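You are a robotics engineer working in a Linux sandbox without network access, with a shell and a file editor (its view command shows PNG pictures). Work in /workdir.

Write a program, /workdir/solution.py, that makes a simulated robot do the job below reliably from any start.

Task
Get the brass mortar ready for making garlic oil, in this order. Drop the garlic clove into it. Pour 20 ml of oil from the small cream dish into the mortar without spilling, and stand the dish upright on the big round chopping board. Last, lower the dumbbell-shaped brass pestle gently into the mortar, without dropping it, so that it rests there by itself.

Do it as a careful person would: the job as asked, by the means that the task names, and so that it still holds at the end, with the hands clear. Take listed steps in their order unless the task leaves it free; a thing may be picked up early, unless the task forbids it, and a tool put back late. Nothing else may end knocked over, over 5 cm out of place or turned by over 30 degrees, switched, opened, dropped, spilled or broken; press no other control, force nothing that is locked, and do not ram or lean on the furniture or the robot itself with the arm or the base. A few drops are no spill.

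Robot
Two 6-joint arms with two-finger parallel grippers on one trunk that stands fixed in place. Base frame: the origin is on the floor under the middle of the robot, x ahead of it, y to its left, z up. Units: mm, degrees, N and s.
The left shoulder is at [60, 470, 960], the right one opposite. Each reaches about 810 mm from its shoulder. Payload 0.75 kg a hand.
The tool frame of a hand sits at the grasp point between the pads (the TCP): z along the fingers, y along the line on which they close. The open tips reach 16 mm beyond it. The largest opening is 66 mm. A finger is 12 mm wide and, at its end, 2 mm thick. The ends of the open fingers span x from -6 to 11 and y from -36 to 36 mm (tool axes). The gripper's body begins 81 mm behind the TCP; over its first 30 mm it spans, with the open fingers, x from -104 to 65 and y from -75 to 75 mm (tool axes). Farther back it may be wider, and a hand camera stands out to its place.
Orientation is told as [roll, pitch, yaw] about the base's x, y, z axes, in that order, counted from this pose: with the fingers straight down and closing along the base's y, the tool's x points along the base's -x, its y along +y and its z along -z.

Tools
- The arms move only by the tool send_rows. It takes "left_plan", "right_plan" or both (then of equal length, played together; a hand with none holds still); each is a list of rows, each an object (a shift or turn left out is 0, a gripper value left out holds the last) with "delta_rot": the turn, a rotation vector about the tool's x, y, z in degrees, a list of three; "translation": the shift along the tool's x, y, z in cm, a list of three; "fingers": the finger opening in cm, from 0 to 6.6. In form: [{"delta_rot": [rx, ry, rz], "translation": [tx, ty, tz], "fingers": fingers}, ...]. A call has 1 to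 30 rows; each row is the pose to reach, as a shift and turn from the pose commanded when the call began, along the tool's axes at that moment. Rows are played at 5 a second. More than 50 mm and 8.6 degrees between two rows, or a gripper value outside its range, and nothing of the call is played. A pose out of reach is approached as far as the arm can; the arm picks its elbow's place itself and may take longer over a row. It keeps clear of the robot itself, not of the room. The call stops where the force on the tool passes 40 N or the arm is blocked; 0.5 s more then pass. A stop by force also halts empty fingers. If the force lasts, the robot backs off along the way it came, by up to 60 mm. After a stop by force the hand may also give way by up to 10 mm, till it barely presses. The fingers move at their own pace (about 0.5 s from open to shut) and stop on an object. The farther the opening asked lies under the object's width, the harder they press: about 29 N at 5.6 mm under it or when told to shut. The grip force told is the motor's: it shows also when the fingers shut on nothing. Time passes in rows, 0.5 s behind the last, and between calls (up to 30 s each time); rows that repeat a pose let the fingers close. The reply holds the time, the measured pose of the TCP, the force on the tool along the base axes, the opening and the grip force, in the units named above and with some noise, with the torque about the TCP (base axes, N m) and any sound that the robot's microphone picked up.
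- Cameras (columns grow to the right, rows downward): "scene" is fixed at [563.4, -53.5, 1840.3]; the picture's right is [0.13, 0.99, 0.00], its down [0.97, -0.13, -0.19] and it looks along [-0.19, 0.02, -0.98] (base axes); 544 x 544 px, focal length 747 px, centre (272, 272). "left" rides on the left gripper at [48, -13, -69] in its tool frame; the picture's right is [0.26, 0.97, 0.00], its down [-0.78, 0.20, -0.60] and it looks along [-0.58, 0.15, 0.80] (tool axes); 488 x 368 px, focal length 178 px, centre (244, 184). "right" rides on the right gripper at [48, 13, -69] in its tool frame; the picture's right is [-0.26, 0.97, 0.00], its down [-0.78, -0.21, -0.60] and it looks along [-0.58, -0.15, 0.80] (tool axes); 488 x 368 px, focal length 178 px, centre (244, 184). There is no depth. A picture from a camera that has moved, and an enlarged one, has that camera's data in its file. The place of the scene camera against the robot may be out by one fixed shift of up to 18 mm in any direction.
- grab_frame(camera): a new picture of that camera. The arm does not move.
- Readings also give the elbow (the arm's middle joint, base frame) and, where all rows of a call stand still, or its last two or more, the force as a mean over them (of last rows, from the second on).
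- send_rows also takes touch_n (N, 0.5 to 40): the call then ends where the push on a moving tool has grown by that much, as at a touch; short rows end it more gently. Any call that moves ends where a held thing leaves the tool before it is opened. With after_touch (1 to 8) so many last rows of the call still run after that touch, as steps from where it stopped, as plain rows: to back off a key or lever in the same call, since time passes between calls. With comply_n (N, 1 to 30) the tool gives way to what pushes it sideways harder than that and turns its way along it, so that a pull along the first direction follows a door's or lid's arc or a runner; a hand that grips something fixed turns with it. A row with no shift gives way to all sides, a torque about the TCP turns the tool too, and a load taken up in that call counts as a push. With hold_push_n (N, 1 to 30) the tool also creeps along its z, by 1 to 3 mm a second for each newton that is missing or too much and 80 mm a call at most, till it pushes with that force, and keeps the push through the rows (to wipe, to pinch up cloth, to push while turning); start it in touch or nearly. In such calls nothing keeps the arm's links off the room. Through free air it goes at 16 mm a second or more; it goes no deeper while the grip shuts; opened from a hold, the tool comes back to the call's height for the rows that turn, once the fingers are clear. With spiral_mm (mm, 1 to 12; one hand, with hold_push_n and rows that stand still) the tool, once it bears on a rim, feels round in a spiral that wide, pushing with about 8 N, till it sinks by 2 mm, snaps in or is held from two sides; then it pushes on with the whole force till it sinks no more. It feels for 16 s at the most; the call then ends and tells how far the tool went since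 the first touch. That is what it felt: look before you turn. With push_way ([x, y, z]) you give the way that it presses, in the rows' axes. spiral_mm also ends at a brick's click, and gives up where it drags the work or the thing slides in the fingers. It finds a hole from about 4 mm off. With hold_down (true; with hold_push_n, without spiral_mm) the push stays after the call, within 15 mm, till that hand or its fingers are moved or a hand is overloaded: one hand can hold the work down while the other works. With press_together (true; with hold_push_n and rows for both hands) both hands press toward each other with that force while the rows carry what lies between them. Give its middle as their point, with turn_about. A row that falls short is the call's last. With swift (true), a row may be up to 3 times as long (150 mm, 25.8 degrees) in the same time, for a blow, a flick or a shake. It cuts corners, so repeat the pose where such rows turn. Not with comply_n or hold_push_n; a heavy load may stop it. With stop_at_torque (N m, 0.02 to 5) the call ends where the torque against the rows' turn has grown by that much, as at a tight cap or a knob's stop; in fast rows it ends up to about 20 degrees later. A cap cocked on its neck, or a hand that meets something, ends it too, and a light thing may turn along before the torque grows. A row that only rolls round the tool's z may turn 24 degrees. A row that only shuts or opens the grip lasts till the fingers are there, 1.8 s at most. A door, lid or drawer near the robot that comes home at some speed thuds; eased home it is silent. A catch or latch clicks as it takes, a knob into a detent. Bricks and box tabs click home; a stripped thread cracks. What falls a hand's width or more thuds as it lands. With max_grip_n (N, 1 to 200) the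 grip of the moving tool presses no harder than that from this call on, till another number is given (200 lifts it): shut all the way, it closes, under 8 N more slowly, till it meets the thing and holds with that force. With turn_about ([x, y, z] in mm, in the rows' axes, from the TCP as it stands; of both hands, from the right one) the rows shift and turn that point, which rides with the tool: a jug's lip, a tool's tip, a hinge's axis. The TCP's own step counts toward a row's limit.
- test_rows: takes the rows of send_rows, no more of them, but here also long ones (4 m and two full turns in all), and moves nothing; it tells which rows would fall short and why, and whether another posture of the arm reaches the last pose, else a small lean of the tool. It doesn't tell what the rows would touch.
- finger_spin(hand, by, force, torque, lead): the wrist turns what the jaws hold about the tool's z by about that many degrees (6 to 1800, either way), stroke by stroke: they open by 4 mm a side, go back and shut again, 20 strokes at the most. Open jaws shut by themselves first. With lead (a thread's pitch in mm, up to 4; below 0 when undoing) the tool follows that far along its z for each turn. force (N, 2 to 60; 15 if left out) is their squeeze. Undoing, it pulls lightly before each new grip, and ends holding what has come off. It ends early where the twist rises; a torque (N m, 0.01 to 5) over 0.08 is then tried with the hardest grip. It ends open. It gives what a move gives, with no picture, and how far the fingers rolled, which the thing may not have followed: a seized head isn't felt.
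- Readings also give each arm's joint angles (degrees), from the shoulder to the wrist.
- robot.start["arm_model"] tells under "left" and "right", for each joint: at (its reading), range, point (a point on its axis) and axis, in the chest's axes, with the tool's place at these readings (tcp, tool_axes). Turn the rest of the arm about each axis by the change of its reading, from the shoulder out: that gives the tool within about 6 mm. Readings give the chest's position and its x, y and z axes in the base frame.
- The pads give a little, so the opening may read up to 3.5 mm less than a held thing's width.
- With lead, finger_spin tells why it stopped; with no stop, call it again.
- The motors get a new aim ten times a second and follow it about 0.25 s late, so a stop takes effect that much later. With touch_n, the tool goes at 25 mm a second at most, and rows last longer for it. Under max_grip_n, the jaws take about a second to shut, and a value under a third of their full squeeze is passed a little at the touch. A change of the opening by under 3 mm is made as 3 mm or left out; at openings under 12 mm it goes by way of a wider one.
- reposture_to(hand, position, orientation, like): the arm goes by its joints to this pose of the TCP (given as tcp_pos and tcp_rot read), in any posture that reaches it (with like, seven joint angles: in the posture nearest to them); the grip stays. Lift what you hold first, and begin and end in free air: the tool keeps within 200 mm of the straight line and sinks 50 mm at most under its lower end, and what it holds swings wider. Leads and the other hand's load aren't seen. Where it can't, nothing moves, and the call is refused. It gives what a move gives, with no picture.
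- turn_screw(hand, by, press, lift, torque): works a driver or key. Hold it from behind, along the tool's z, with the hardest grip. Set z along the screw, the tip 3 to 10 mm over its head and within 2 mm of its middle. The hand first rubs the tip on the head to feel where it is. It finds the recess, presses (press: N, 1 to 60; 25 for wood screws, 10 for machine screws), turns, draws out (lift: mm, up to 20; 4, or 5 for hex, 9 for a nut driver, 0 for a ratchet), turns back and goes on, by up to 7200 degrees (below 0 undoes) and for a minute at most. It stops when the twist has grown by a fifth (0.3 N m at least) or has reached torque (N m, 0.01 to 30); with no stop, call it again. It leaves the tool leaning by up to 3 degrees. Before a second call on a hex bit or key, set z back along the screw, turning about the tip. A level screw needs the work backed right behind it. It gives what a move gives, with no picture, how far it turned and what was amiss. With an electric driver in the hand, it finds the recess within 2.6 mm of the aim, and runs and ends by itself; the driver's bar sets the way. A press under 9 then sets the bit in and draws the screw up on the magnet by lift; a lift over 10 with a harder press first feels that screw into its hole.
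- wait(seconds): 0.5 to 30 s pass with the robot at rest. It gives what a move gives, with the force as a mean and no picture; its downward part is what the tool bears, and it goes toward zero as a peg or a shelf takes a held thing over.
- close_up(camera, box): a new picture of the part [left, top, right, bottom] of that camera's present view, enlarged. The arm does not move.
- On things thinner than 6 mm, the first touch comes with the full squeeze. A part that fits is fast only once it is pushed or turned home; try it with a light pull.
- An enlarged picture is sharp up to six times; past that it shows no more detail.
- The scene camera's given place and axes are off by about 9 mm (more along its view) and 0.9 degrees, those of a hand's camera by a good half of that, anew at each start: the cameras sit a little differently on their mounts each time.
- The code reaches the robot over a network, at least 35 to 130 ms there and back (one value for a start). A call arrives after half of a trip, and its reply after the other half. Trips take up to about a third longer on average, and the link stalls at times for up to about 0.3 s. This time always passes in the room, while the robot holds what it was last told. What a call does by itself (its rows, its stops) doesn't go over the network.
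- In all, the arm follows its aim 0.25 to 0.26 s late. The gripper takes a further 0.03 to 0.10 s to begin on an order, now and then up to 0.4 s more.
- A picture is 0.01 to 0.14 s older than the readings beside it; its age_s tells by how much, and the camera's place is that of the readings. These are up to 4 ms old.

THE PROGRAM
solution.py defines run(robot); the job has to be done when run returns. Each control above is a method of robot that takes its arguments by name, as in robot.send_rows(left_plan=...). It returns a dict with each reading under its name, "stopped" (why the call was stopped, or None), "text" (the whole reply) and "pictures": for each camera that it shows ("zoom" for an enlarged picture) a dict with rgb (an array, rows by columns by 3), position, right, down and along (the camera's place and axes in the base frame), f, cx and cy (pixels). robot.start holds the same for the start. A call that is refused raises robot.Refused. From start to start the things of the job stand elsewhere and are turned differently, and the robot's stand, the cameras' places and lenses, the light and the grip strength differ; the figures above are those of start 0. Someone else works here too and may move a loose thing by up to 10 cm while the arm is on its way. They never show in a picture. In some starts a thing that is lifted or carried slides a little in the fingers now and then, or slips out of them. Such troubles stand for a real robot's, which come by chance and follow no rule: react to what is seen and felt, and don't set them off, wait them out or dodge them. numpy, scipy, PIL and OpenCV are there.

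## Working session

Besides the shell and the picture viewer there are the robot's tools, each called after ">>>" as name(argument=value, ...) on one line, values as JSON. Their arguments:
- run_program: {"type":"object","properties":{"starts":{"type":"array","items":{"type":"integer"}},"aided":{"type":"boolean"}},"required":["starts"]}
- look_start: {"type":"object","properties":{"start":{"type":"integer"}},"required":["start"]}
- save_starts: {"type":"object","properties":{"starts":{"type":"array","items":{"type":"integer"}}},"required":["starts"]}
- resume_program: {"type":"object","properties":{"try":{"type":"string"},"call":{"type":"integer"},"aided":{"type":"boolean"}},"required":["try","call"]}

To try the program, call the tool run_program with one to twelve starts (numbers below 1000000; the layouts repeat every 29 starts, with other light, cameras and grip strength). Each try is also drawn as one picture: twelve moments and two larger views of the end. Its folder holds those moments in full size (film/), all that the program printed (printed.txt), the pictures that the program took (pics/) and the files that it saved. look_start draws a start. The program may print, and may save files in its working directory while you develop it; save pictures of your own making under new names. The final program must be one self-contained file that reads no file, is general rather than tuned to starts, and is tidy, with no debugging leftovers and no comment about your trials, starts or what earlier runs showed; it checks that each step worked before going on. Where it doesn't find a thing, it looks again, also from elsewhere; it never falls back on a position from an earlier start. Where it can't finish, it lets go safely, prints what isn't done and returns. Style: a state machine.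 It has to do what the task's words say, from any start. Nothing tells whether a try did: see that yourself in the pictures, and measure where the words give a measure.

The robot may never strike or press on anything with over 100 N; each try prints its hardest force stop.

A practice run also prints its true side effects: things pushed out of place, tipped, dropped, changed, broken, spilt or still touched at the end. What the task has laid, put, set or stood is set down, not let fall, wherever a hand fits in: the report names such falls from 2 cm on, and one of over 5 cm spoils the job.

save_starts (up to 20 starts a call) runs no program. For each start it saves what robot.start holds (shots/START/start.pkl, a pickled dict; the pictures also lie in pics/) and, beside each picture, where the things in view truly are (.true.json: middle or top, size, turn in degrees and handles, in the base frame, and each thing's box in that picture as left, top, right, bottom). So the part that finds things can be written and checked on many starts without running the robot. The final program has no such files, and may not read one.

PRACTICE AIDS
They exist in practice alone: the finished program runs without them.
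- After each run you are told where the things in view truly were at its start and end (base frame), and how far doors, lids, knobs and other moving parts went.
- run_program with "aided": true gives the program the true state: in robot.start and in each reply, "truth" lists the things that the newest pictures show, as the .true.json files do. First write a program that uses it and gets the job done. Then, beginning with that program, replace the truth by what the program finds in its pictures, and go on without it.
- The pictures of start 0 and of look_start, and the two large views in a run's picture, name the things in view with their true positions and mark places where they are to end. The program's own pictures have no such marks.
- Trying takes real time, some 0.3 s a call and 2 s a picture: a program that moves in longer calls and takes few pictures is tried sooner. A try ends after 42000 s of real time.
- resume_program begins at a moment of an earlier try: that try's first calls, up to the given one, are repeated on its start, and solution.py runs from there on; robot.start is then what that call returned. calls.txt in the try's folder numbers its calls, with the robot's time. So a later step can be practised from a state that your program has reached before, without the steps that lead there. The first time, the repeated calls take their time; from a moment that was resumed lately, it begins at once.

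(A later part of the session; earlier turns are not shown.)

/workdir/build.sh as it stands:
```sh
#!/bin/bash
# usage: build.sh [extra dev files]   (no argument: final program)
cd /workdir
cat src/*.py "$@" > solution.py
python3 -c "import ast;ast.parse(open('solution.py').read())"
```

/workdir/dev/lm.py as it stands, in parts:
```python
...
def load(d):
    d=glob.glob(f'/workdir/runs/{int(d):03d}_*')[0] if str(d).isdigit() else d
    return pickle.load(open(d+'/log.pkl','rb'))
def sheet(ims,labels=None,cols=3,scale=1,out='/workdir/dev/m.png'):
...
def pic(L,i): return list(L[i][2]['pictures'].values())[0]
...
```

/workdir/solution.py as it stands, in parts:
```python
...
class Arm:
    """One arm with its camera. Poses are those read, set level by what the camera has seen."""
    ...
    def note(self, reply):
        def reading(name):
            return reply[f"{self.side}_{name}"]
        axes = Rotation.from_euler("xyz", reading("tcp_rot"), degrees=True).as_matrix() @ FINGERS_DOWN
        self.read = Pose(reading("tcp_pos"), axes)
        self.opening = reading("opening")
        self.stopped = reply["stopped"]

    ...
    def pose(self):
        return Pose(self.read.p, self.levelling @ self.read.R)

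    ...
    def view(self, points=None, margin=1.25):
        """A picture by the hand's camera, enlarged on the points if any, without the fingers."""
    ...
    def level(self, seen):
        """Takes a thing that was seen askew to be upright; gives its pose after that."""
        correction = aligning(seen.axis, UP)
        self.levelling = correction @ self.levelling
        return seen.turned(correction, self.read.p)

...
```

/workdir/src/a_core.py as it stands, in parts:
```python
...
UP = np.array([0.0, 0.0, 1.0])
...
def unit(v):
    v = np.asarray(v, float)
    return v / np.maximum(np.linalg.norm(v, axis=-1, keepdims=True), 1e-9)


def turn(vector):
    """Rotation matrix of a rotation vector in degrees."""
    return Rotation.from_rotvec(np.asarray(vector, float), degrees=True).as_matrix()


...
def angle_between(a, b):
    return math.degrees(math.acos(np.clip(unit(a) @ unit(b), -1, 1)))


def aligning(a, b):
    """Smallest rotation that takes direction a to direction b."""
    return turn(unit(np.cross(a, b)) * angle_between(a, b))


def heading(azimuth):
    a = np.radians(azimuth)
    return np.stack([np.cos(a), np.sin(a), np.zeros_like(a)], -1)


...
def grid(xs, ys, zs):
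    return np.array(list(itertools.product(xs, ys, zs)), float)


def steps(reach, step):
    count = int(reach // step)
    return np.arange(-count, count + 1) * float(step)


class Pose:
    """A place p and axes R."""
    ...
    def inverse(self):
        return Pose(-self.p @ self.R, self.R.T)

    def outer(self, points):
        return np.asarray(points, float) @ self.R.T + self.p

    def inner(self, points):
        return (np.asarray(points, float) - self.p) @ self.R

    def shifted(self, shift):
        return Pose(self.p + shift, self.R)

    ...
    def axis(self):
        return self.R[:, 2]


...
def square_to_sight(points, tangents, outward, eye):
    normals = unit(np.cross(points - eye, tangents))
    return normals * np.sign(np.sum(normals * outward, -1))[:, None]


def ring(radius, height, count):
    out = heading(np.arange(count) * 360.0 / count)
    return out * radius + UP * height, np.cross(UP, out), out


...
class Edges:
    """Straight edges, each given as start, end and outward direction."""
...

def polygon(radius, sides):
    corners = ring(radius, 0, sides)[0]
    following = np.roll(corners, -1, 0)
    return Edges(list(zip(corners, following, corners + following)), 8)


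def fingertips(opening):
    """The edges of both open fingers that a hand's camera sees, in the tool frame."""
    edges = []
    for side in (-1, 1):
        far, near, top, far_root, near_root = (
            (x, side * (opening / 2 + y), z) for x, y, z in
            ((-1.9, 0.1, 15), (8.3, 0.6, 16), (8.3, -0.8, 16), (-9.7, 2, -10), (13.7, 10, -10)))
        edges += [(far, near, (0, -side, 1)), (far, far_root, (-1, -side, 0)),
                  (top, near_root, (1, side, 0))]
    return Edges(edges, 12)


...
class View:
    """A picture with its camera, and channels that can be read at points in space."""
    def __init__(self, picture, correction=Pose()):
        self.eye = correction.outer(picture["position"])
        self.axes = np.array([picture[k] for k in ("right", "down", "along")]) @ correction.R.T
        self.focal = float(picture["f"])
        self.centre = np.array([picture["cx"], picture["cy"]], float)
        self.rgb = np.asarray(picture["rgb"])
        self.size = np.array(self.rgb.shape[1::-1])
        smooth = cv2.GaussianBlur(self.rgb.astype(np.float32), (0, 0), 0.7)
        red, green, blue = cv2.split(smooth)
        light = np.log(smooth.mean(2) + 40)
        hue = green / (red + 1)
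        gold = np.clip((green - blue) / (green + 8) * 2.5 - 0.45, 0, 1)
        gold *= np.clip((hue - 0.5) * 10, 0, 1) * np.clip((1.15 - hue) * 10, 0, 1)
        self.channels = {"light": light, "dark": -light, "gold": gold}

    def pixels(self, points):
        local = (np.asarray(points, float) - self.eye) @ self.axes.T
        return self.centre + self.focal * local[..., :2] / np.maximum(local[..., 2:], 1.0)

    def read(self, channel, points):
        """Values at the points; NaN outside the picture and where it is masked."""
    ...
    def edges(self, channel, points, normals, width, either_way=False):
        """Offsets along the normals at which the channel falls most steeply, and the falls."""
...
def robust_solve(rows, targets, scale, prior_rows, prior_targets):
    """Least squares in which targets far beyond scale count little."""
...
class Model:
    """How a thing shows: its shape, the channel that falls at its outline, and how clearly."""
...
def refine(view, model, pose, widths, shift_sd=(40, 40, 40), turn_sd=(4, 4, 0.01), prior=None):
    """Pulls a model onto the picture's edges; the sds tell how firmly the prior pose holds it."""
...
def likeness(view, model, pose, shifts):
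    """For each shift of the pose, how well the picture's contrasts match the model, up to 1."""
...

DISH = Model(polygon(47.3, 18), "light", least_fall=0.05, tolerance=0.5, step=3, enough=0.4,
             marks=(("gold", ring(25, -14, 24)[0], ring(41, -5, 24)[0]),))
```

View /workdir/dev/m.png

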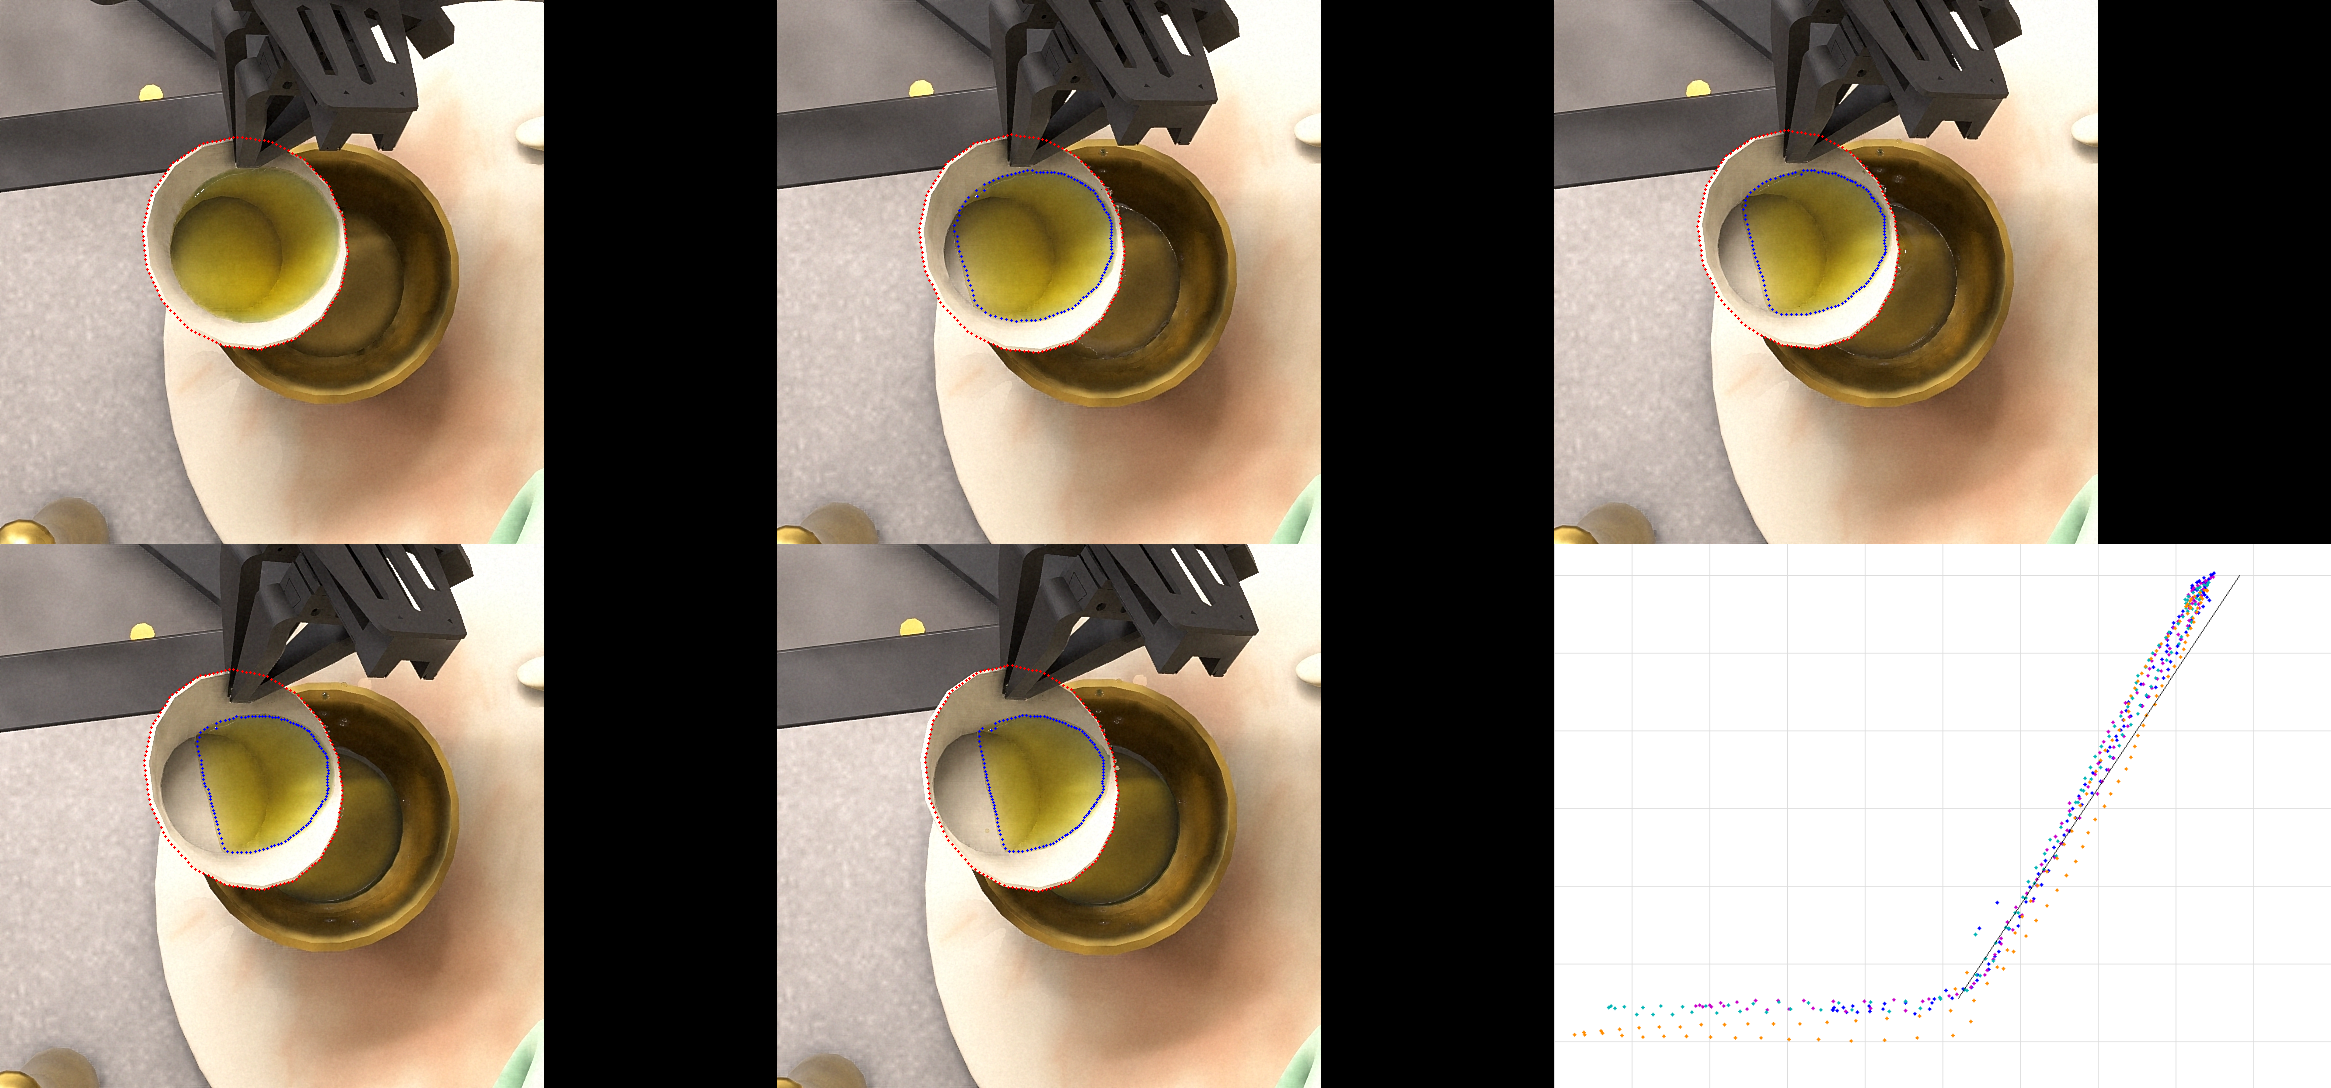

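```bash
cd /workdir; python3 - <<'E'
s=open('src/a_core.py').read()
a=s.index('def polygon(radius, sides):'); b=s.index('def fingertips')
s=s[:a]+'''class Faceted:
    """A cone of flat facets, from its rim at height zero down to its foot."""

    def __init__(self, rim_radius, foot_radius, depth, sides):
        rim, foot = ring(rim_radius, 0, sides)[0], ring(foot_radius, -depth, sides)[0]
        next_rim, next_foot = np.roll(rim, -1, 0), np.roll(foot, -1, 0)
        self.rim, self.faces = rim, np.cross(next_rim - rim, rim - foot)
        self.edges = Edges(list(zip(rim, next_rim, unit(self.faces) + UP))
                           + list(zip(foot, next_foot, unit(self.faces) - UP))
                           + list(zip(rim, foot, self.faces + np.roll(self.faces, 1, 0))), 8)

    def outline(self, eye):
        facing = np.sum(self.faces * (eye - self.rim), 1) > 0
        keep = np.repeat(np.concatenate([~facing, facing, facing != np.roll(facing, 1)]), 8)
        points, normals = self.edges.outline(eye)
        return points[keep], normals[keep]


'''+s[b:]
s=s.replace('''self.channels = {"light": light, "dark": -light, "gold": gold}''','''self.channels = {"light": light, "dark": -light, "gold": gold,
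                         "white": np.log(blue + 40), "yellow": -np.log(blue + 40)}''')
s=s.replace('DISH = Model(polygon(47.3, 18), "light"','DISH = Model(Faceted(47.3, 28, 32.7, 18), "white"')
s+='''

HELD_DISH = replace(DISH, least_fall=0.03, step=1.5, either_way=True)


# --------------------------------------------------------------------------------------- oil
# The inside of the dish is a cone with a flat floor; heights count from its rim.

WALL_RADIUS, WALL_SLOPE, FLOOR_HEIGHT, LIP_HEIGHT = 44.1, 0.667, -27.5, 1.3
LIP_RADIUS = WALL_RADIUS + WALL_SLOPE * LIP_HEIGHT


@dataclass
class Oil:
    """The oil's surface in the dish's frame: the points whose part along up equals level."""
    up: np.ndarray
    level: float

    @classmethod
    def holding(cls, volume, up):
        levels = np.linspace(-45, 5, 101)
        return cls(up, np.interp(volume, [cls(up, level).volume for level in levels], levels))

    @classmethod
    def brimming(cls, up):
        return cls(up, LIP_HEIGHT * up[2] - LIP_RADIUS * math.hypot(up[0], up[1]))

    @property
    def volume(self):
        heights, thickness = np.linspace(FLOOR_HEIGHT, LIP_HEIGHT, 300, retstep=True)
        radii = WALL_RADIUS + WALL_SLOPE * heights
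        slant = max(math.hypot(self.up[0], self.up[1]), 1e-4)
        angles = np.arccos(np.clip((heights * self.up[2] - self.level) / (slant * radii), -1, 1))
        areas = radii ** 2 * (angles - np.sin(2 * angles) / 2)
        return np.sum(areas[1:] + areas[:-1]) / 2 * thickness / 1000

    def shore(self, eye):
        """Visible points of the oil's edge, their normals, and how far a rise of 1 mm moves them."""
        out = heading(np.arange(0, 360, 2.0))
        foot = out * (WALL_RADIUS + WALL_SLOPE * FLOOR_HEIGHT) + UP * FLOOR_HEIGHT
        climb = out * WALL_SLOPE + UP
        rise = (self.level - foot @ self.up) / (climb @ self.up)
        points = foot + climb * rise[:, None]
        faces = unit(UP * WALL_SLOPE - out)
        dry, uphill = rise < 0, unit(self.up * [1, 1, 0])
        overshoot = (foot[dry] @ self.up - self.level) / (uphill @ self.up)
        points[dry], faces[dry], climb[dry] = foot[dry] - uphill * overshoot[:, None], UP, uphill
        normals = square_to_sight(points, np.cross(self.up, faces), climb, eye)
        gain = np.sum(climb * normals, 1) / (climb @ self.up)
        crossing = points + (eye - points) * (LIP_HEIGHT - points[:, 2:]) / (eye[2] - points[:, 2:])
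        free = np.hypot(crossing[:, 0], crossing[:, 1]) < LIP_RADIUS - 2.5
        return points[free], normals[free], gain[free]


def gauge(view, dish, volumes, slant_sd=3.0):
    """The oil that the dish is seen to hold, sought among the volumes; None if it is unclear."""
    eye, up = dish.inner(view.eye), dish.R.T @ UP

    def contrast(oil):
        points, normals, _ = oil.shore(eye)
        inside, outside = (view.read("yellow", dish.outer(points + normals * k)) for k in (-1, 1))
        return np.nansum(np.tanh((inside - outside) / 0.4))

    levels = np.arange(*(Oil.holding(volume, up).level for volume in volumes), 0.5)
    oil = max((Oil(up, level) for level in levels), key=contrast)
    across = aligning(UP, up)[:, :2]
    stiffness = np.diag([0.01, 3 / math.radians(slant_sd), 3 / math.radians(slant_sd)])
    for width in (3, 2, 1.5, 1, 1, 0.7):
        points, normals, gain = oil.shore(eye)
        if len(points) < 30:
            return None
        offsets, falls = view.edges("yellow", dish.outer(points), normals @ dish.R.T, width)
        found = falls > 0.06
        rows = gain[:, None] * np.column_stack([np.ones(len(points)), -points @ across])
        change = robust_solve(rows[found], offsets[found], max(width / 5, 0.25),
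                              stiffness, stiffness @ np.append(0, -oil.up @ across))
        oil = Oil(unit(oil.up + across @ change[1:]), oil.level + change[0])
    agreeing = found & (np.abs(offsets - rows @ change) < 0.6)
    oil.agreeing = agreeing.sum(), np.sum(~np.isnan(falls))
    return oil
'''
open('src/a_core.py','w').write(s)
E
./build.sh; cd dev; cat > oil1.py <<'E'
import sys; sys.path[:0]=['/workdir/dev','/workdir']
import solution as S
from solution import *
from lm import *
def overlay(v,pts):
    im=v.rgb.copy()
    for P,c in pts:
        for u,w in v.pixels(P):
            if abs(u)<9999 and abs(w)<9999: cv2.circle(im,(int(u),int(w)),1,c,-1)
    return im
L=load(6); ims=[]
def show(i,v,f,extra=''):
    d=f.pose; o=gauge(v,d,(8,60))
    print(i,'rim',round(f.agreement,2),'tilt %.1f'%angle_between(d.axis,UP),'oil tilt %.1f'%angle_between(o.up,UP),'V %.1f'%o.volume,'brim %.1f'%Oil.brimming(o.up).volume,o.agreeing,extra)
    ims.append(overlay(v,[(v.outline(DISH.shape,d)[0],(255,0,0)),(d.outer(o.shore(d.inner(v.eye))[0]),(0,0,255))]))
if __name__=='__main__':
  for i in(26,30,34,39,44,49,54,58):
    v=View(pic(L,i)); T=[t for t in L[i][2]['truth'] if t['name']=='oil dish'][0]; best=None
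    for az in(90,105):
      for spin in(0,7,14):
        R=turn(np.cross(UP,heading(az))*T['tilt'])@turn(UP*spin)
        g=Pose(np.array(T['centre'])+[-19,17,4]+R[:,2]*16,R)
        sh=grid(steps(12,1),steps(12,1),[0]); g=g.shifted(sh[np.argmax(likeness(v,HELD_DISH,g,sh))])
        f=refine(v,HELD_DISH,g,(3,2,1.5,1,1,.7,.7),(40,40,40),(20,20,90))
        if best is None or f.agreement>best.agreement: best=f
    show(i,v,best,T['tilt'])
  ims=ims[::2]
  class Rb:
    start=L[0][2]
    def close_up(**k): return L[cur][2]
  a=Arm(Rb,'right'); a.camera_shift=np.array([-2.09,-2.7,4.89]); a.levelling=turn([.28,-1.93,0])
  import pickle; M={m['i']:m for m in pickle.load(open('/workdir/runs/006_start0/matches.pkl','rb'))}
  held=None
  for cur in range(len(L)):
    if 'right_tcp_pos' in L[cur][2]: a.note(L[cur][2])
    if cur in(6,9,12,15,17,24,28,32,37,42,47,52,56):
        v=a.view(np.zeros((1,3))); best=None
        g=Pose(*M[cur]['pose']) if cur<=15 else a.pose@held
        for spin in(0,7,14):
            f=refine(v,HELD_DISH,g@Pose(R=turn(UP*spin)),(3,2,1.5,1,1,.7,.7),(10,10,10),(10,10,90))
            if best is None or f.agreement>best.agreement: best=f
        held=a.pose.inverse()@best.pose
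        show(cur,v,best,f'{held.p.round(1)} {held.axis.round(3)}')
  sheet(ims[:4]+ims[5:],cols=4,scale=.95)
E
python3 oil1.py
```

```text
26 rim 0.91 tilt 1.6 oil tilt 1.8 V 41.1 brim 107.1 (np.int64(174), np.int64(180)) 3
30 rim 0.92 tilt 13.5 oil tilt 12.0 V 38.7 brim 66.0 (np.int64(174), np.int64(180)) 13
34 rim 0.85 tilt 20.5 oil tilt 18.3 V 39.0 brim 45.9 (np.int64(162), np.int64(173)) 20
39 rim 0.84 tilt 27.0 oil tilt 25.2 V 26.0 brim 27.4 (np.int64(96), np.int64(162)) 25
44 rim 0.8 tilt 30.1 oil tilt 29.9 V 15.8 brim 18.3 (np.int64(71), np.int64(176)) 28
49 rim 0.89 tilt 31.0 oil tilt 29.1 V 16.8 brim 19.7 (np.int64(156), np.int64(176)) 31
54 rim 0.77 tilt 33.7 oil tilt 30.9 V 14.0 brim 16.7 (np.int64(142), np.int64(180)) 34
58 rim 0.9 tilt 5.2 oil tilt 4.4 V 13.6 brim 95.7 (np.int64(180), np.int64(180)) 5
6 rim 1.0 tilt 0.2 oil tilt 0.4 V 40.0 brim 114.0 (np.int64(130), np.int64(130)) [ 0.7 43.2 72.3] [ 0.004  0.559 -0.829]
9 rim 1.0 tilt 0.1 oil tilt 0.4 V 40.3 brim 113.7 (np.int64(100), np.int64(100)) [ 2.4 38.9 45.5] [ 0.006  0.548 -0.836]
12 rim 1.0 tilt 0.1 oil tilt 0.5 V 40.5 brim 113.7 (np.int64(98), np.int64(98)) [ 3.2 38.6 28.2] [ 0.001  0.552 -0.834]
15 rim 1.0 tilt 8.5 oil tilt 8.3 V 40.1 brim 79.6 (np.int64(79), np.int64(79)) [-4.4 36.5 23.9] [-0.106  0.467 -0.878]
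17 rim 0.98 tilt 6.3 oil tilt 6.8 V 39.2 brim 85.7 (np.int64(78), np.int64(78)) [-4.3 36.9 24.1] [-0.105  0.477 -0.873]
24 rim 0.95 tilt 0.9 oil tilt 3.5 V 40.0 brim 99.7 (np.int64(78), np.int64(78)) [-4.3 36.7 23.9] [-0.104  0.476 -0.873]
28 rim 0.93 tilt 12.8 oil tilt 12.9 V 38.1 brim 63.0 (np.int64(78), np.int64(78)) [-4.1 36.6 24.5] [-0.105  0.473 -0.875]
32 rim 0.83 tilt 19.8 oil tilt 19.9 V 36.9 brim 41.4 (np.int64(73), np.int64(73)) [-4.  36.6 24.9] [-0.104  0.474 -0.874]
37 rim 0.82 tilt 25.2 oil tilt 24.7 V 30.5 brim 28.6 (np.int64(82), np.int64(82)) [-3.2 37.  26.8] [-0.089  0.445 -0.891]
42 rim 0.82 tilt 29.9 oil tilt 27.9 V 19.3 brim 21.8 (np.int64(84), np.int64(102)) [-3.2 39.3 30.9] [-0.066  0.443 -0.894]
47 rim 0.83 tilt 33.4 oil tilt 31.5 V 12.1 brim 15.9 (np.int64(82), np.int64(132)) [-2.3 39.8 31.1] [-0.052  0.45  -0.892]
52 rim 0.76 tilt 36.4 oil tilt 33.0 V 8.6 brim 13.8 (np.int64(65), np.int64(123)) [-1.7 40.5 31. ] [-0.044  0.466 -0.884]
56 rim 0.93 tilt 4.8 oil tilt 5.8 V 12.8 brim 89.6 (np.int64(86), np.int64(86)) [-3.9 36.4 24.8] [-0.098  0.465 -0.88 ]
```

View /workdir/dev/m.png

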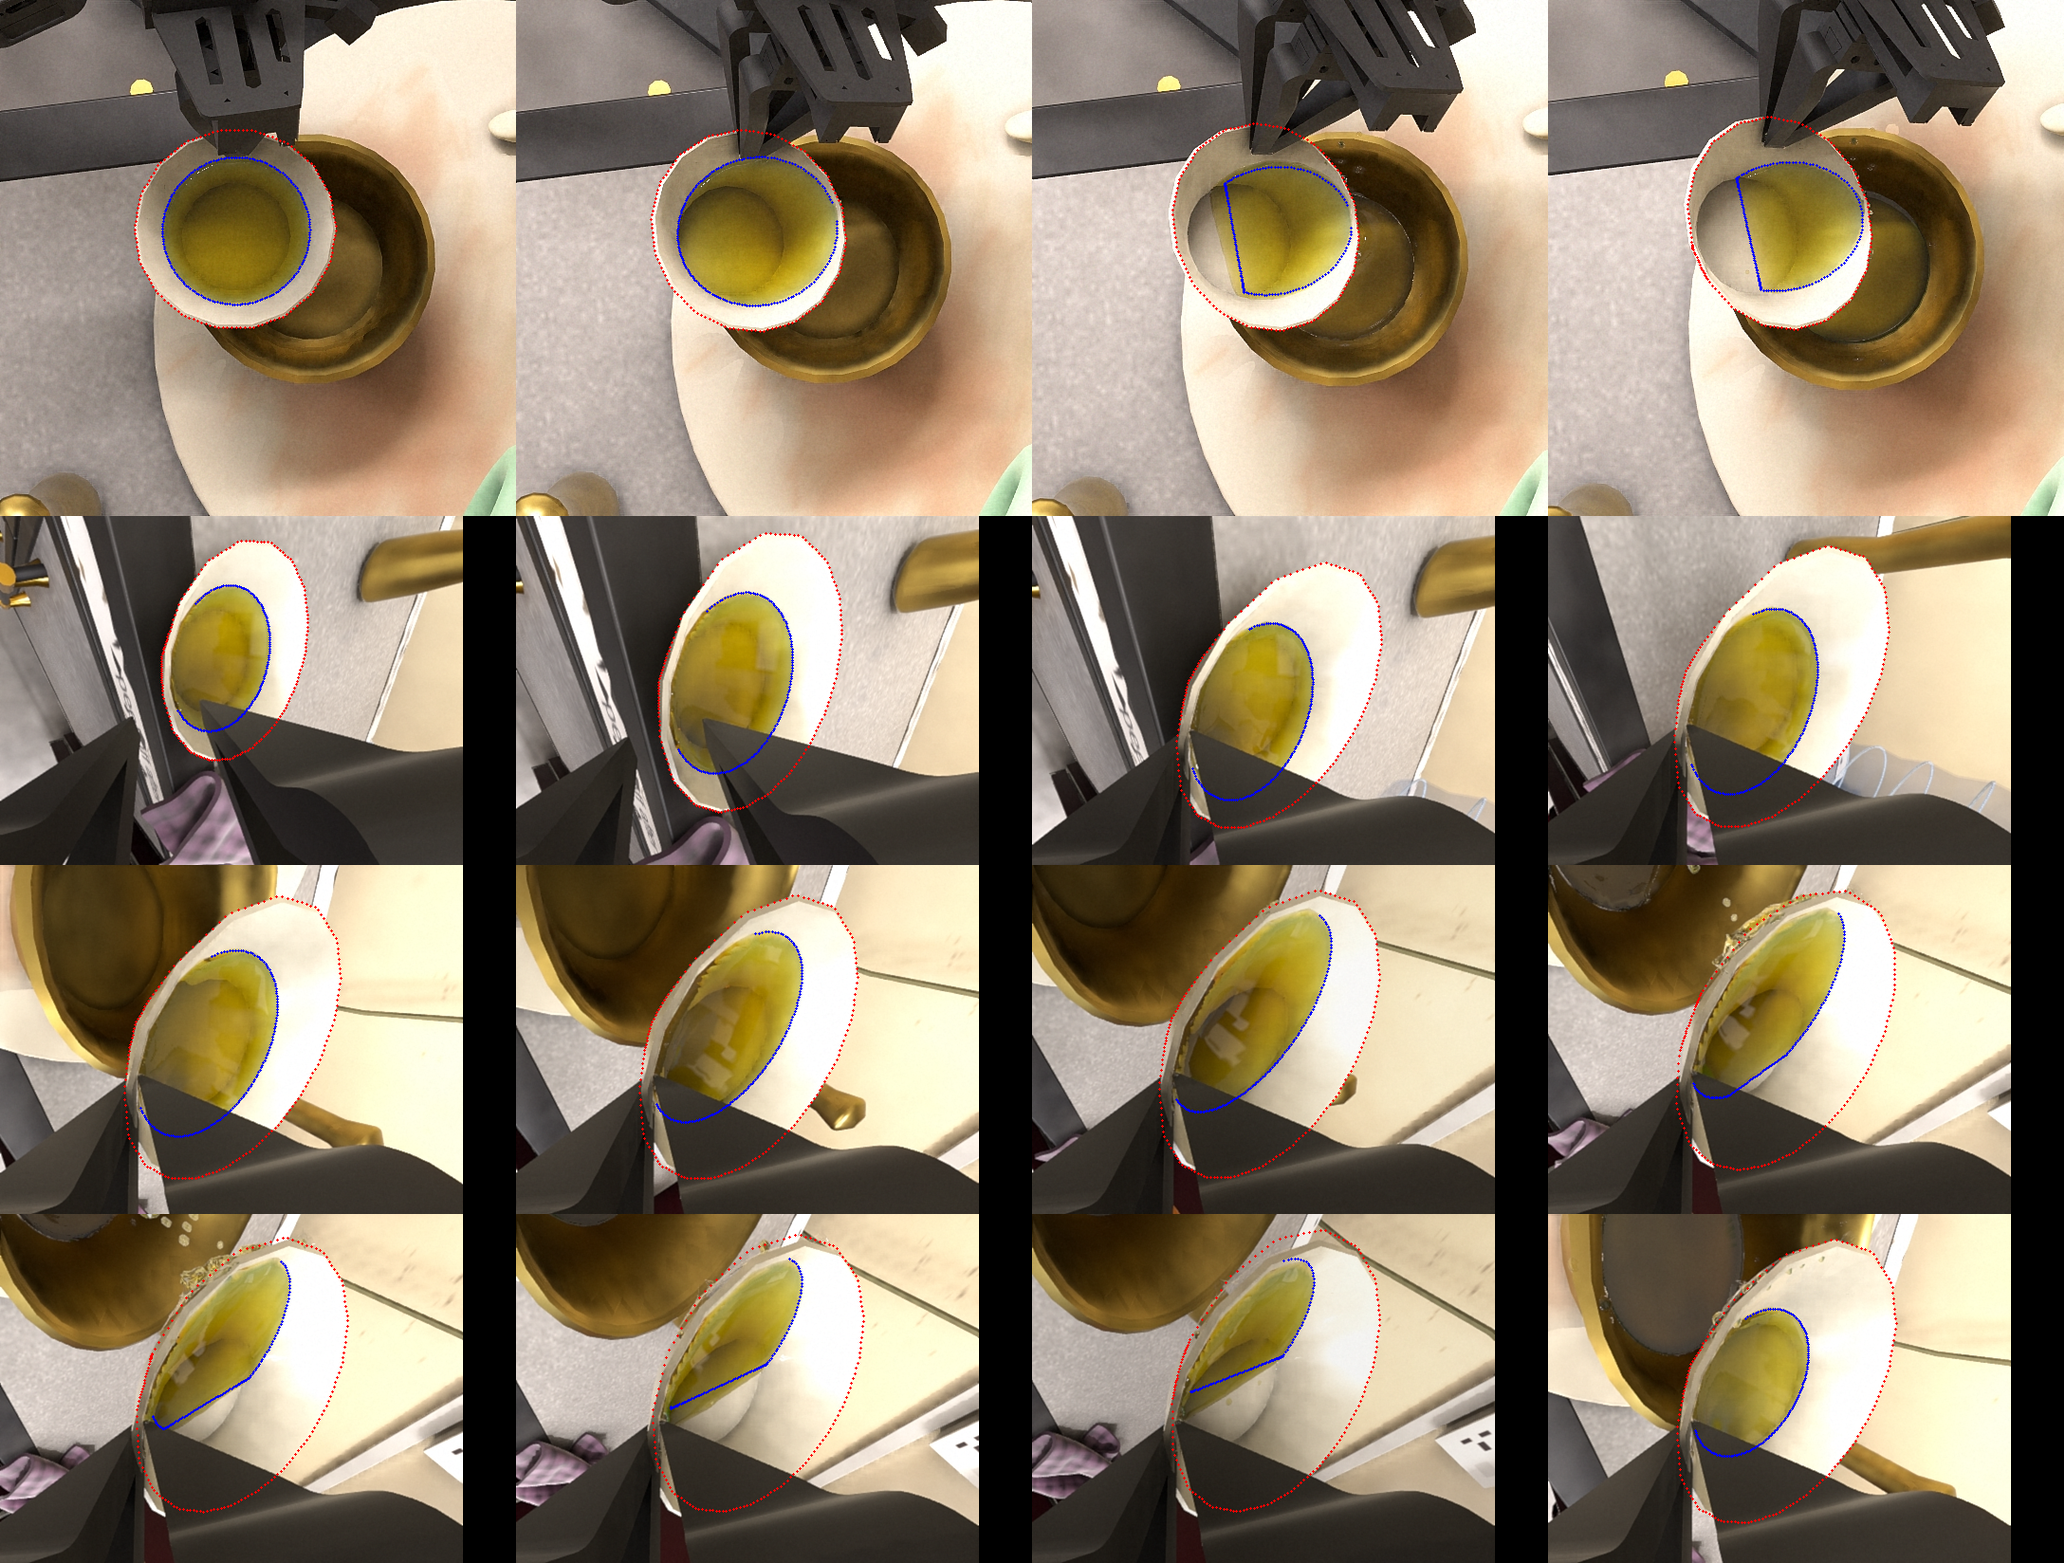

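```bash
cd /workdir/dev; cat > oil2.py <<'E'
import sys,pickle; sys.path[:0]=['/workdir/dev','/workdir']
import solution as S
from solution import *
from lm import *
L=load(6); obs=[]
RIM=replace(HELD_DISH,shape=Faceted(47.3,2,32.7,18))
for i in(26,30,34,39,44,49,58):
    v=View(pic(L,i)); T=[t for t in L[i][2]['truth'] if t['name']=='oil dish'][0]; best=None
    for az in(90,105):
      for spin in(0,7,14):
        R=turn(np.cross(UP,heading(az))*T['tilt'])@turn(UP*spin)
        g=Pose(np.array(T['centre'])+[-19,17,4]+R[:,2]*16,R)
        sh=grid(steps(12,1),steps(12,1),[0]); g=g.shifted(sh[np.argmax(likeness(v,RIM,g,sh))])
        f=refine(v,RIM,g,(3,2,1.5,1,1,.7,.7),(40,40,40),(20,20,90))
        if best is None or f.agreement>best.agreement: best=f
    obs.append((i,v,best.pose))
class Rb:
    start=L[0][2]
    def close_up(**k): return L[cur][2]
a=Arm(Rb,'right'); a.camera_shift=np.array([-2.09,-2.7,4.89]); a.levelling=turn([.28,-1.93,0])
M={m['i']:m for m in pickle.load(open('/workdir/runs/006_start0/matches.pkl','rb'))}
for cur in range(len(L)):
    if 'right_tcp_pos' in L[cur][2]: a.note(L[cur][2])
    if cur in(6,9,12,15,17,24,28,32,37,42,47,52,56):
        v=a.view(np.zeros((1,3))); best=None
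        g=Pose(*M[cur]['pose']) if cur<=15 else a.pose@held
        if cur<=24:
          for spin in(0,7,14):
            f=refine(v,HELD_DISH,g@Pose(R=turn(UP*spin)),(3,2,1.5,1,1,.7,.7),(10,10,10),(10,10,90))
            if best is None or f.agreement>best.agreement: best=f
          held=a.pose.inverse()@best.pose
        obs.append((cur,v,a.pose@held))
print('        ',' '.join('%5d'%o[0] for o in obs)); print('tilt    ',' '.join('%5.1f'%angle_between(o[2].axis,UP) for o in obs))
for s,r14,fl in((.667,34.8,-27.5),(.62,34.8,-27.5),(.58,34.8,-27.5),(.58,34.8,-26.5),(.58,35.2,-27.5),(.54,34.8,-27.5)):
    S.WALL_SLOPE=s; S.WALL_RADIUS=r14+14*s; S.FLOOR_HEIGHT=fl; S.LIP_RADIUS=45
    O=[gauge(v,d,(8,60),10) for i,v,d in obs]
    print(s,r14,fl)
    print('  dtilt ',' '.join('%5.1f'%(angle_between(o.up,UP)-angle_between(d.axis,UP)) for o,(i,v,d) in zip(O,obs)))
    print('  V     ',' '.join('%5.1f'%o.volume for o in O))
    print('  head  ',' '.join('%5.1f'%(o.level-Oil.brimming(o.up).level) for o in O))
    print('  agree ',' '.join('%5.2f'%(o.agreeing[0]/o.agreeing[1]) for o in O))
E
python3 oil2.py
```

```text
            26    30    34    39    44    49    58     6     9    12    15    17    24    28    32    37    42    47    52    56
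tilt       1.6  13.5  20.5  27.0  30.1  31.0   5.2   0.2   0.1   0.1   8.5   6.3   0.9  12.8  19.8  24.2  27.6  30.3  32.9   4.6
0.667 34.8 -27.5
  dtilt    0.2  -1.4  -2.1  -2.3  -0.2  -1.9  -0.8   0.2   0.3   0.3  -0.1   0.6   2.8   0.5   0.6   0.7   0.9   0.9   0.5   2.0
  V       41.0  38.5  39.0  26.8  15.8  16.8  13.5  40.0  40.2  40.3  40.2  39.5  40.4  38.1  36.1  28.2  20.0  15.8  12.2  13.2
  head   -13.4  -6.2  -1.6  -0.5  -0.9  -1.0 -19.8 -14.8 -14.7 -14.7  -8.6  -9.9 -12.2  -5.4  -1.0   0.1  -0.2  -0.2  -0.5 -18.1
  agree   0.97  0.96  0.94  0.60  0.41  0.89  1.00  1.00  1.00  1.00  1.00  1.00  1.00  1.00  1.00  1.00  1.00  0.99  1.00  1.00
0.62 34.8 -27.5
  dtilt    0.3  -0.6  -0.9  -3.1  -3.3  -1.4  -0.4   0.2   0.3   0.3  -0.1   0.6   2.9   0.9   1.1   1.3   1.4   1.3   0.9   1.7
  V       41.9  39.0  39.2  29.9  22.4  17.7  12.4  40.8  41.1  41.2  40.3  39.7  41.4  39.8  37.5  30.0  20.9  16.5  12.8  12.6
  head   -13.3  -5.7  -0.9  -0.3  -0.6  -0.5 -20.0 -14.8 -14.7 -14.7  -8.8 -10.0 -12.0  -4.8  -0.3   0.8   0.3   0.3  -0.1 -18.7
  agree   0.97  0.97  0.94  0.88  0.80  0.81  1.00  1.00  1.00  1.00  1.00  1.00  1.00  1.00  1.00  1.00  1.00  0.97  1.00  1.00
0.58 34.8 -27.5
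  dtilt    0.4   0.2   0.5  -2.4  -2.9  -0.9   0.0   0.2   0.4   0.3  -0.2   0.6   3.1   1.3   1.5   1.7   1.7   1.7   1.2   1.5
  V       42.6  39.3  38.5  30.4  23.3  18.5  11.2  41.5  41.8  41.9  40.2  39.8  42.4  41.1  38.4  31.1  21.5  17.3  13.2  11.9
  head   -13.2  -5.1  -0.1   0.3  -0.0   0.1 -20.2 -14.8 -14.6 -14.6  -9.0 -10.2 -11.7  -4.4   0.1   1.4   0.6   0.7   0.2 -19.2
  agree   0.97  0.97  0.95  0.77  0.76  0.66  1.00  1.00  1.00  1.00  1.00  1.00  1.00  0.95  0.97  0.95  0.98  0.93  0.97  1.00
0.58 34.8 -26.5
  dtilt    0.4   0.2   0.4  -1.7  -0.9   0.0   0.0   0.2   0.4   0.3  -0.2   0.6   3.1   1.3   1.5   1.7   1.2   2.8   0.7   1.5
  V       40.3  37.0  36.4  27.2  19.1  16.2   8.8  39.1  39.5  39.5  37.9  37.5  40.0  38.8  36.3  31.2  20.7  11.1  12.8   9.6
  head   -13.2  -5.1  -0.1   0.4   0.3   0.2 -20.2 -14.8 -14.6 -14.6  -9.0 -10.2 -11.7  -4.4   0.1   1.9   0.6  -0.8   0.2 -19.2
  agree   0.97  0.97  0.94  0.68  0.64  0.66  1.00  1.00  1.00  1.00  1.00  1.00  1.00  0.95  0.99  0.93  0.96  0.56  0.87  1.00
0.58 35.2 -27.5
  dtilt    0.6   0.6   0.9  -1.1  -0.2  -1.3   0.2   0.3   0.4   0.2  -0.5   0.2   2.4   1.0   1.3   1.5   1.4   1.3   0.8   1.0
  V       41.1  37.7  36.8  27.4  19.3  18.7   9.6  40.7  40.6  41.0  39.1  38.6  41.1  40.6  38.4  31.8  21.9  17.7  13.5  10.7
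  head   -13.7  -5.5  -0.5   0.0  -0.0  -0.3 -20.7 -15.2 -15.2 -15.2  -9.8 -11.1 -12.9  -5.0  -0.3   1.2   0.3   0.4  -0.1 -20.2
  agree   0.97  0.97  0.93  0.69  0.61  0.57  1.00  1.00  1.00  1.00  1.00  1.00  1.00  0.99  1.00  0.97  1.00  0.95  0.99  1.00
0.54 34.8 -27.5
  dtilt    0.6   1.2   1.9  -0.1  -2.4  -0.3   0.6   0.3   0.4   0.3  -0.2   0.6   3.3   1.6   1.9   2.2   1.9   2.3   1.6   1.2
  V       43.4  39.6  38.4  28.5  24.1  19.4   9.7  42.2  42.5  42.6  40.2  39.9  43.3  42.5  39.2  32.4  21.9  18.3  13.8  11.1
  head   -13.0  -4.5   0.8   1.2   0.4   0.7 -20.4 -14.8 -14.6 -14.6  -9.2 -10.3 -11.5  -3.9   0.5   2.0   0.8   1.4   0.6 -19.9
  agree   0.97  0.97  0.91  0.68  0.73  0.58  1.00  1.00  1.00  1.00  1.00  1.00  1.00  0.90  0.92  0.88  0.93  0.91  0.96  1.00
```

```bash
cd /workdir/dev; cat > oil3.py <<'E'
import io,contextlib
src=open('oil2.py').read().split("print('        '")[0].replace("Faceted(47.3,2,32.7,18)","Faceted(47.3,47,32.7,18)").replace("obs=[]","obs=[]\nrr=ring(47.3,0,18)[0]; POLY=Edges(list(zip(rr,np.roll(rr,-1,0),rr+np.roll(rr,-1,0))),8)").replace("shape=Faceted(47.3,47,32.7,18)","shape=POLY")
exec(src)
from scipy.optimize import least_squares
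S.WALL_SLOPE=.62; S.WALL_RADIUS=34.8+14*.62
moment={6:0,9:0,12:0,26:1,28:2,30:2,32:3,34:3,37:4,39:4,42:5,44:5,47:6,49:6,52:7,56:8,58:9,24:10}
D=[]; init={}
for i,v,d in obs:
    if i not in moment: continue
    o=gauge(v,d,(8,60),10); eye=d.inner(v.eye); P,N,g=o.shore(eye)
    off,f=v.edges('yellow',d.outer(P),N@d.R.T,1.5); ok=f>.1
    D.append((i,moment[i],eye,(P+N*off[:,None])[ok],N[ok],d.R.T@UP)); init[moment[i]]=[o.level,*o.up[:2]]
K=np.array([-28,-21,-14,-7,0.]); nm=len(init)
def res(x,parts=False):
    out=[]
    for i,m,eye,P,N,up0 in D:
        l,a,b=x[6+3*m:9+3*m]; up=np.array([a,b,math.sqrt(1-a*a-b*b)])
        Q=eye+(P-eye)*((l-eye@up)/((P-eye)@up))[:,None]
        r=np.hypot(Q[:,0],Q[:,1]); o=unit(Q*[1,1,0])
        dw=r-np.interp(Q[:,2],K,x[:5]); df=(x[5]-Q[:,2])
        wall=dw/1.18>df
        grad=np.where(wall[:,None],o-.62*UP,-UP); grad=grad-np.outer(grad@up,up)
        e=np.where(wall,dw,df)/np.maximum(np.linalg.norm(grad,axis=1),.05)*np.abs(np.sum(unit(grad)*N,1))
        out.append(e/.25)
        if v_scene(i): out.append((up-up0)[:2]/.004)
    return out if parts else np.concatenate(out)
v_scene=lambda i:i in(26,30,34,39,44,49,58)
x0=np.r_[34.8+.62*(K+14),-27.5,np.concatenate([init[m] for m in range(nm)])]
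r=least_squares(res,x0,loss='cauchy'); x=r.x
print('profile',x[:5].round(2),'floor',x[5].round(2),'slopes',(np.diff(x[:5])/7).round(3))
g=np.arange(-46,46,.25); X,Y=np.meshgrid(g,g); Rr=np.hypot(X,Y); Zb=np.maximum(np.interp(Rr,np.r_[x[:5],x[4]+6],np.r_[K,10]),x[5])
for m in range(nm):
    l,a,b=x[6+3*m:9+3*m]; c=math.sqrt(1-a*a-b*b)
    print(m,[d[0] for d in D if d[1]==m],'V %.1f'%(np.sum(np.maximum((l-a*X-b*Y)/c-Zb,0))*.0625/1000),'tilt %.1f'%math.degrees(math.acos(c)),'level %.1f'%l,'z at lip %.1f'%((l+45*math.hypot(a,b))/c))
print([ (round(float(np.median(np.abs(e)))*.25,2)) for e in res(x,True) if len(e)>2])
E
python3 oil3.py
```

```text
profile [26.8  31.06 35.2  39.26 43.44] floor -29.56 slopes [0.608 0.593 0.58  0.597]
0 [6, 9, 12] V 41.7 tilt 0.4 level -14.2 z at lip -13.9
1 [26] V 42.1 tilt 2.3 level -14.1 z at lip -12.4
2 [30, 28] V 39.4 tilt 13.7 level -15.0 z at lip -4.5
3 [34, 32] V 38.3 tilt 20.9 level -15.5 z at lip 0.6
4 [39, 37] V 28.1 tilt 25.8 level -18.4 z at lip 1.3
5 [44, 42] V 20.6 tilt 29.3 level -21.0 z at lip 1.2
6 [49, 47] V 16.1 tilt 32.4 level -23.0 z at lip 1.3
7 [52] V 12.9 tilt 34.9 level -24.6 z at lip 1.4
8 [56] V 12.2 tilt 5.7 level -23.1 z at lip -18.7
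9 [58] V 11.3 tilt 5.1 level -23.4 z at lip -19.5
10 [24] V 42.0 tilt 3.2 level -14.2 z at lip -11.7
[0.13, 0.17, 0.2, 0.25, 0.29, 0.16, 0.08, 0.07, 0.09, 0.06, 0.08, 0.16, 0.06, 0.08, 0.24, 0.11, 0.09, 0.08]
```

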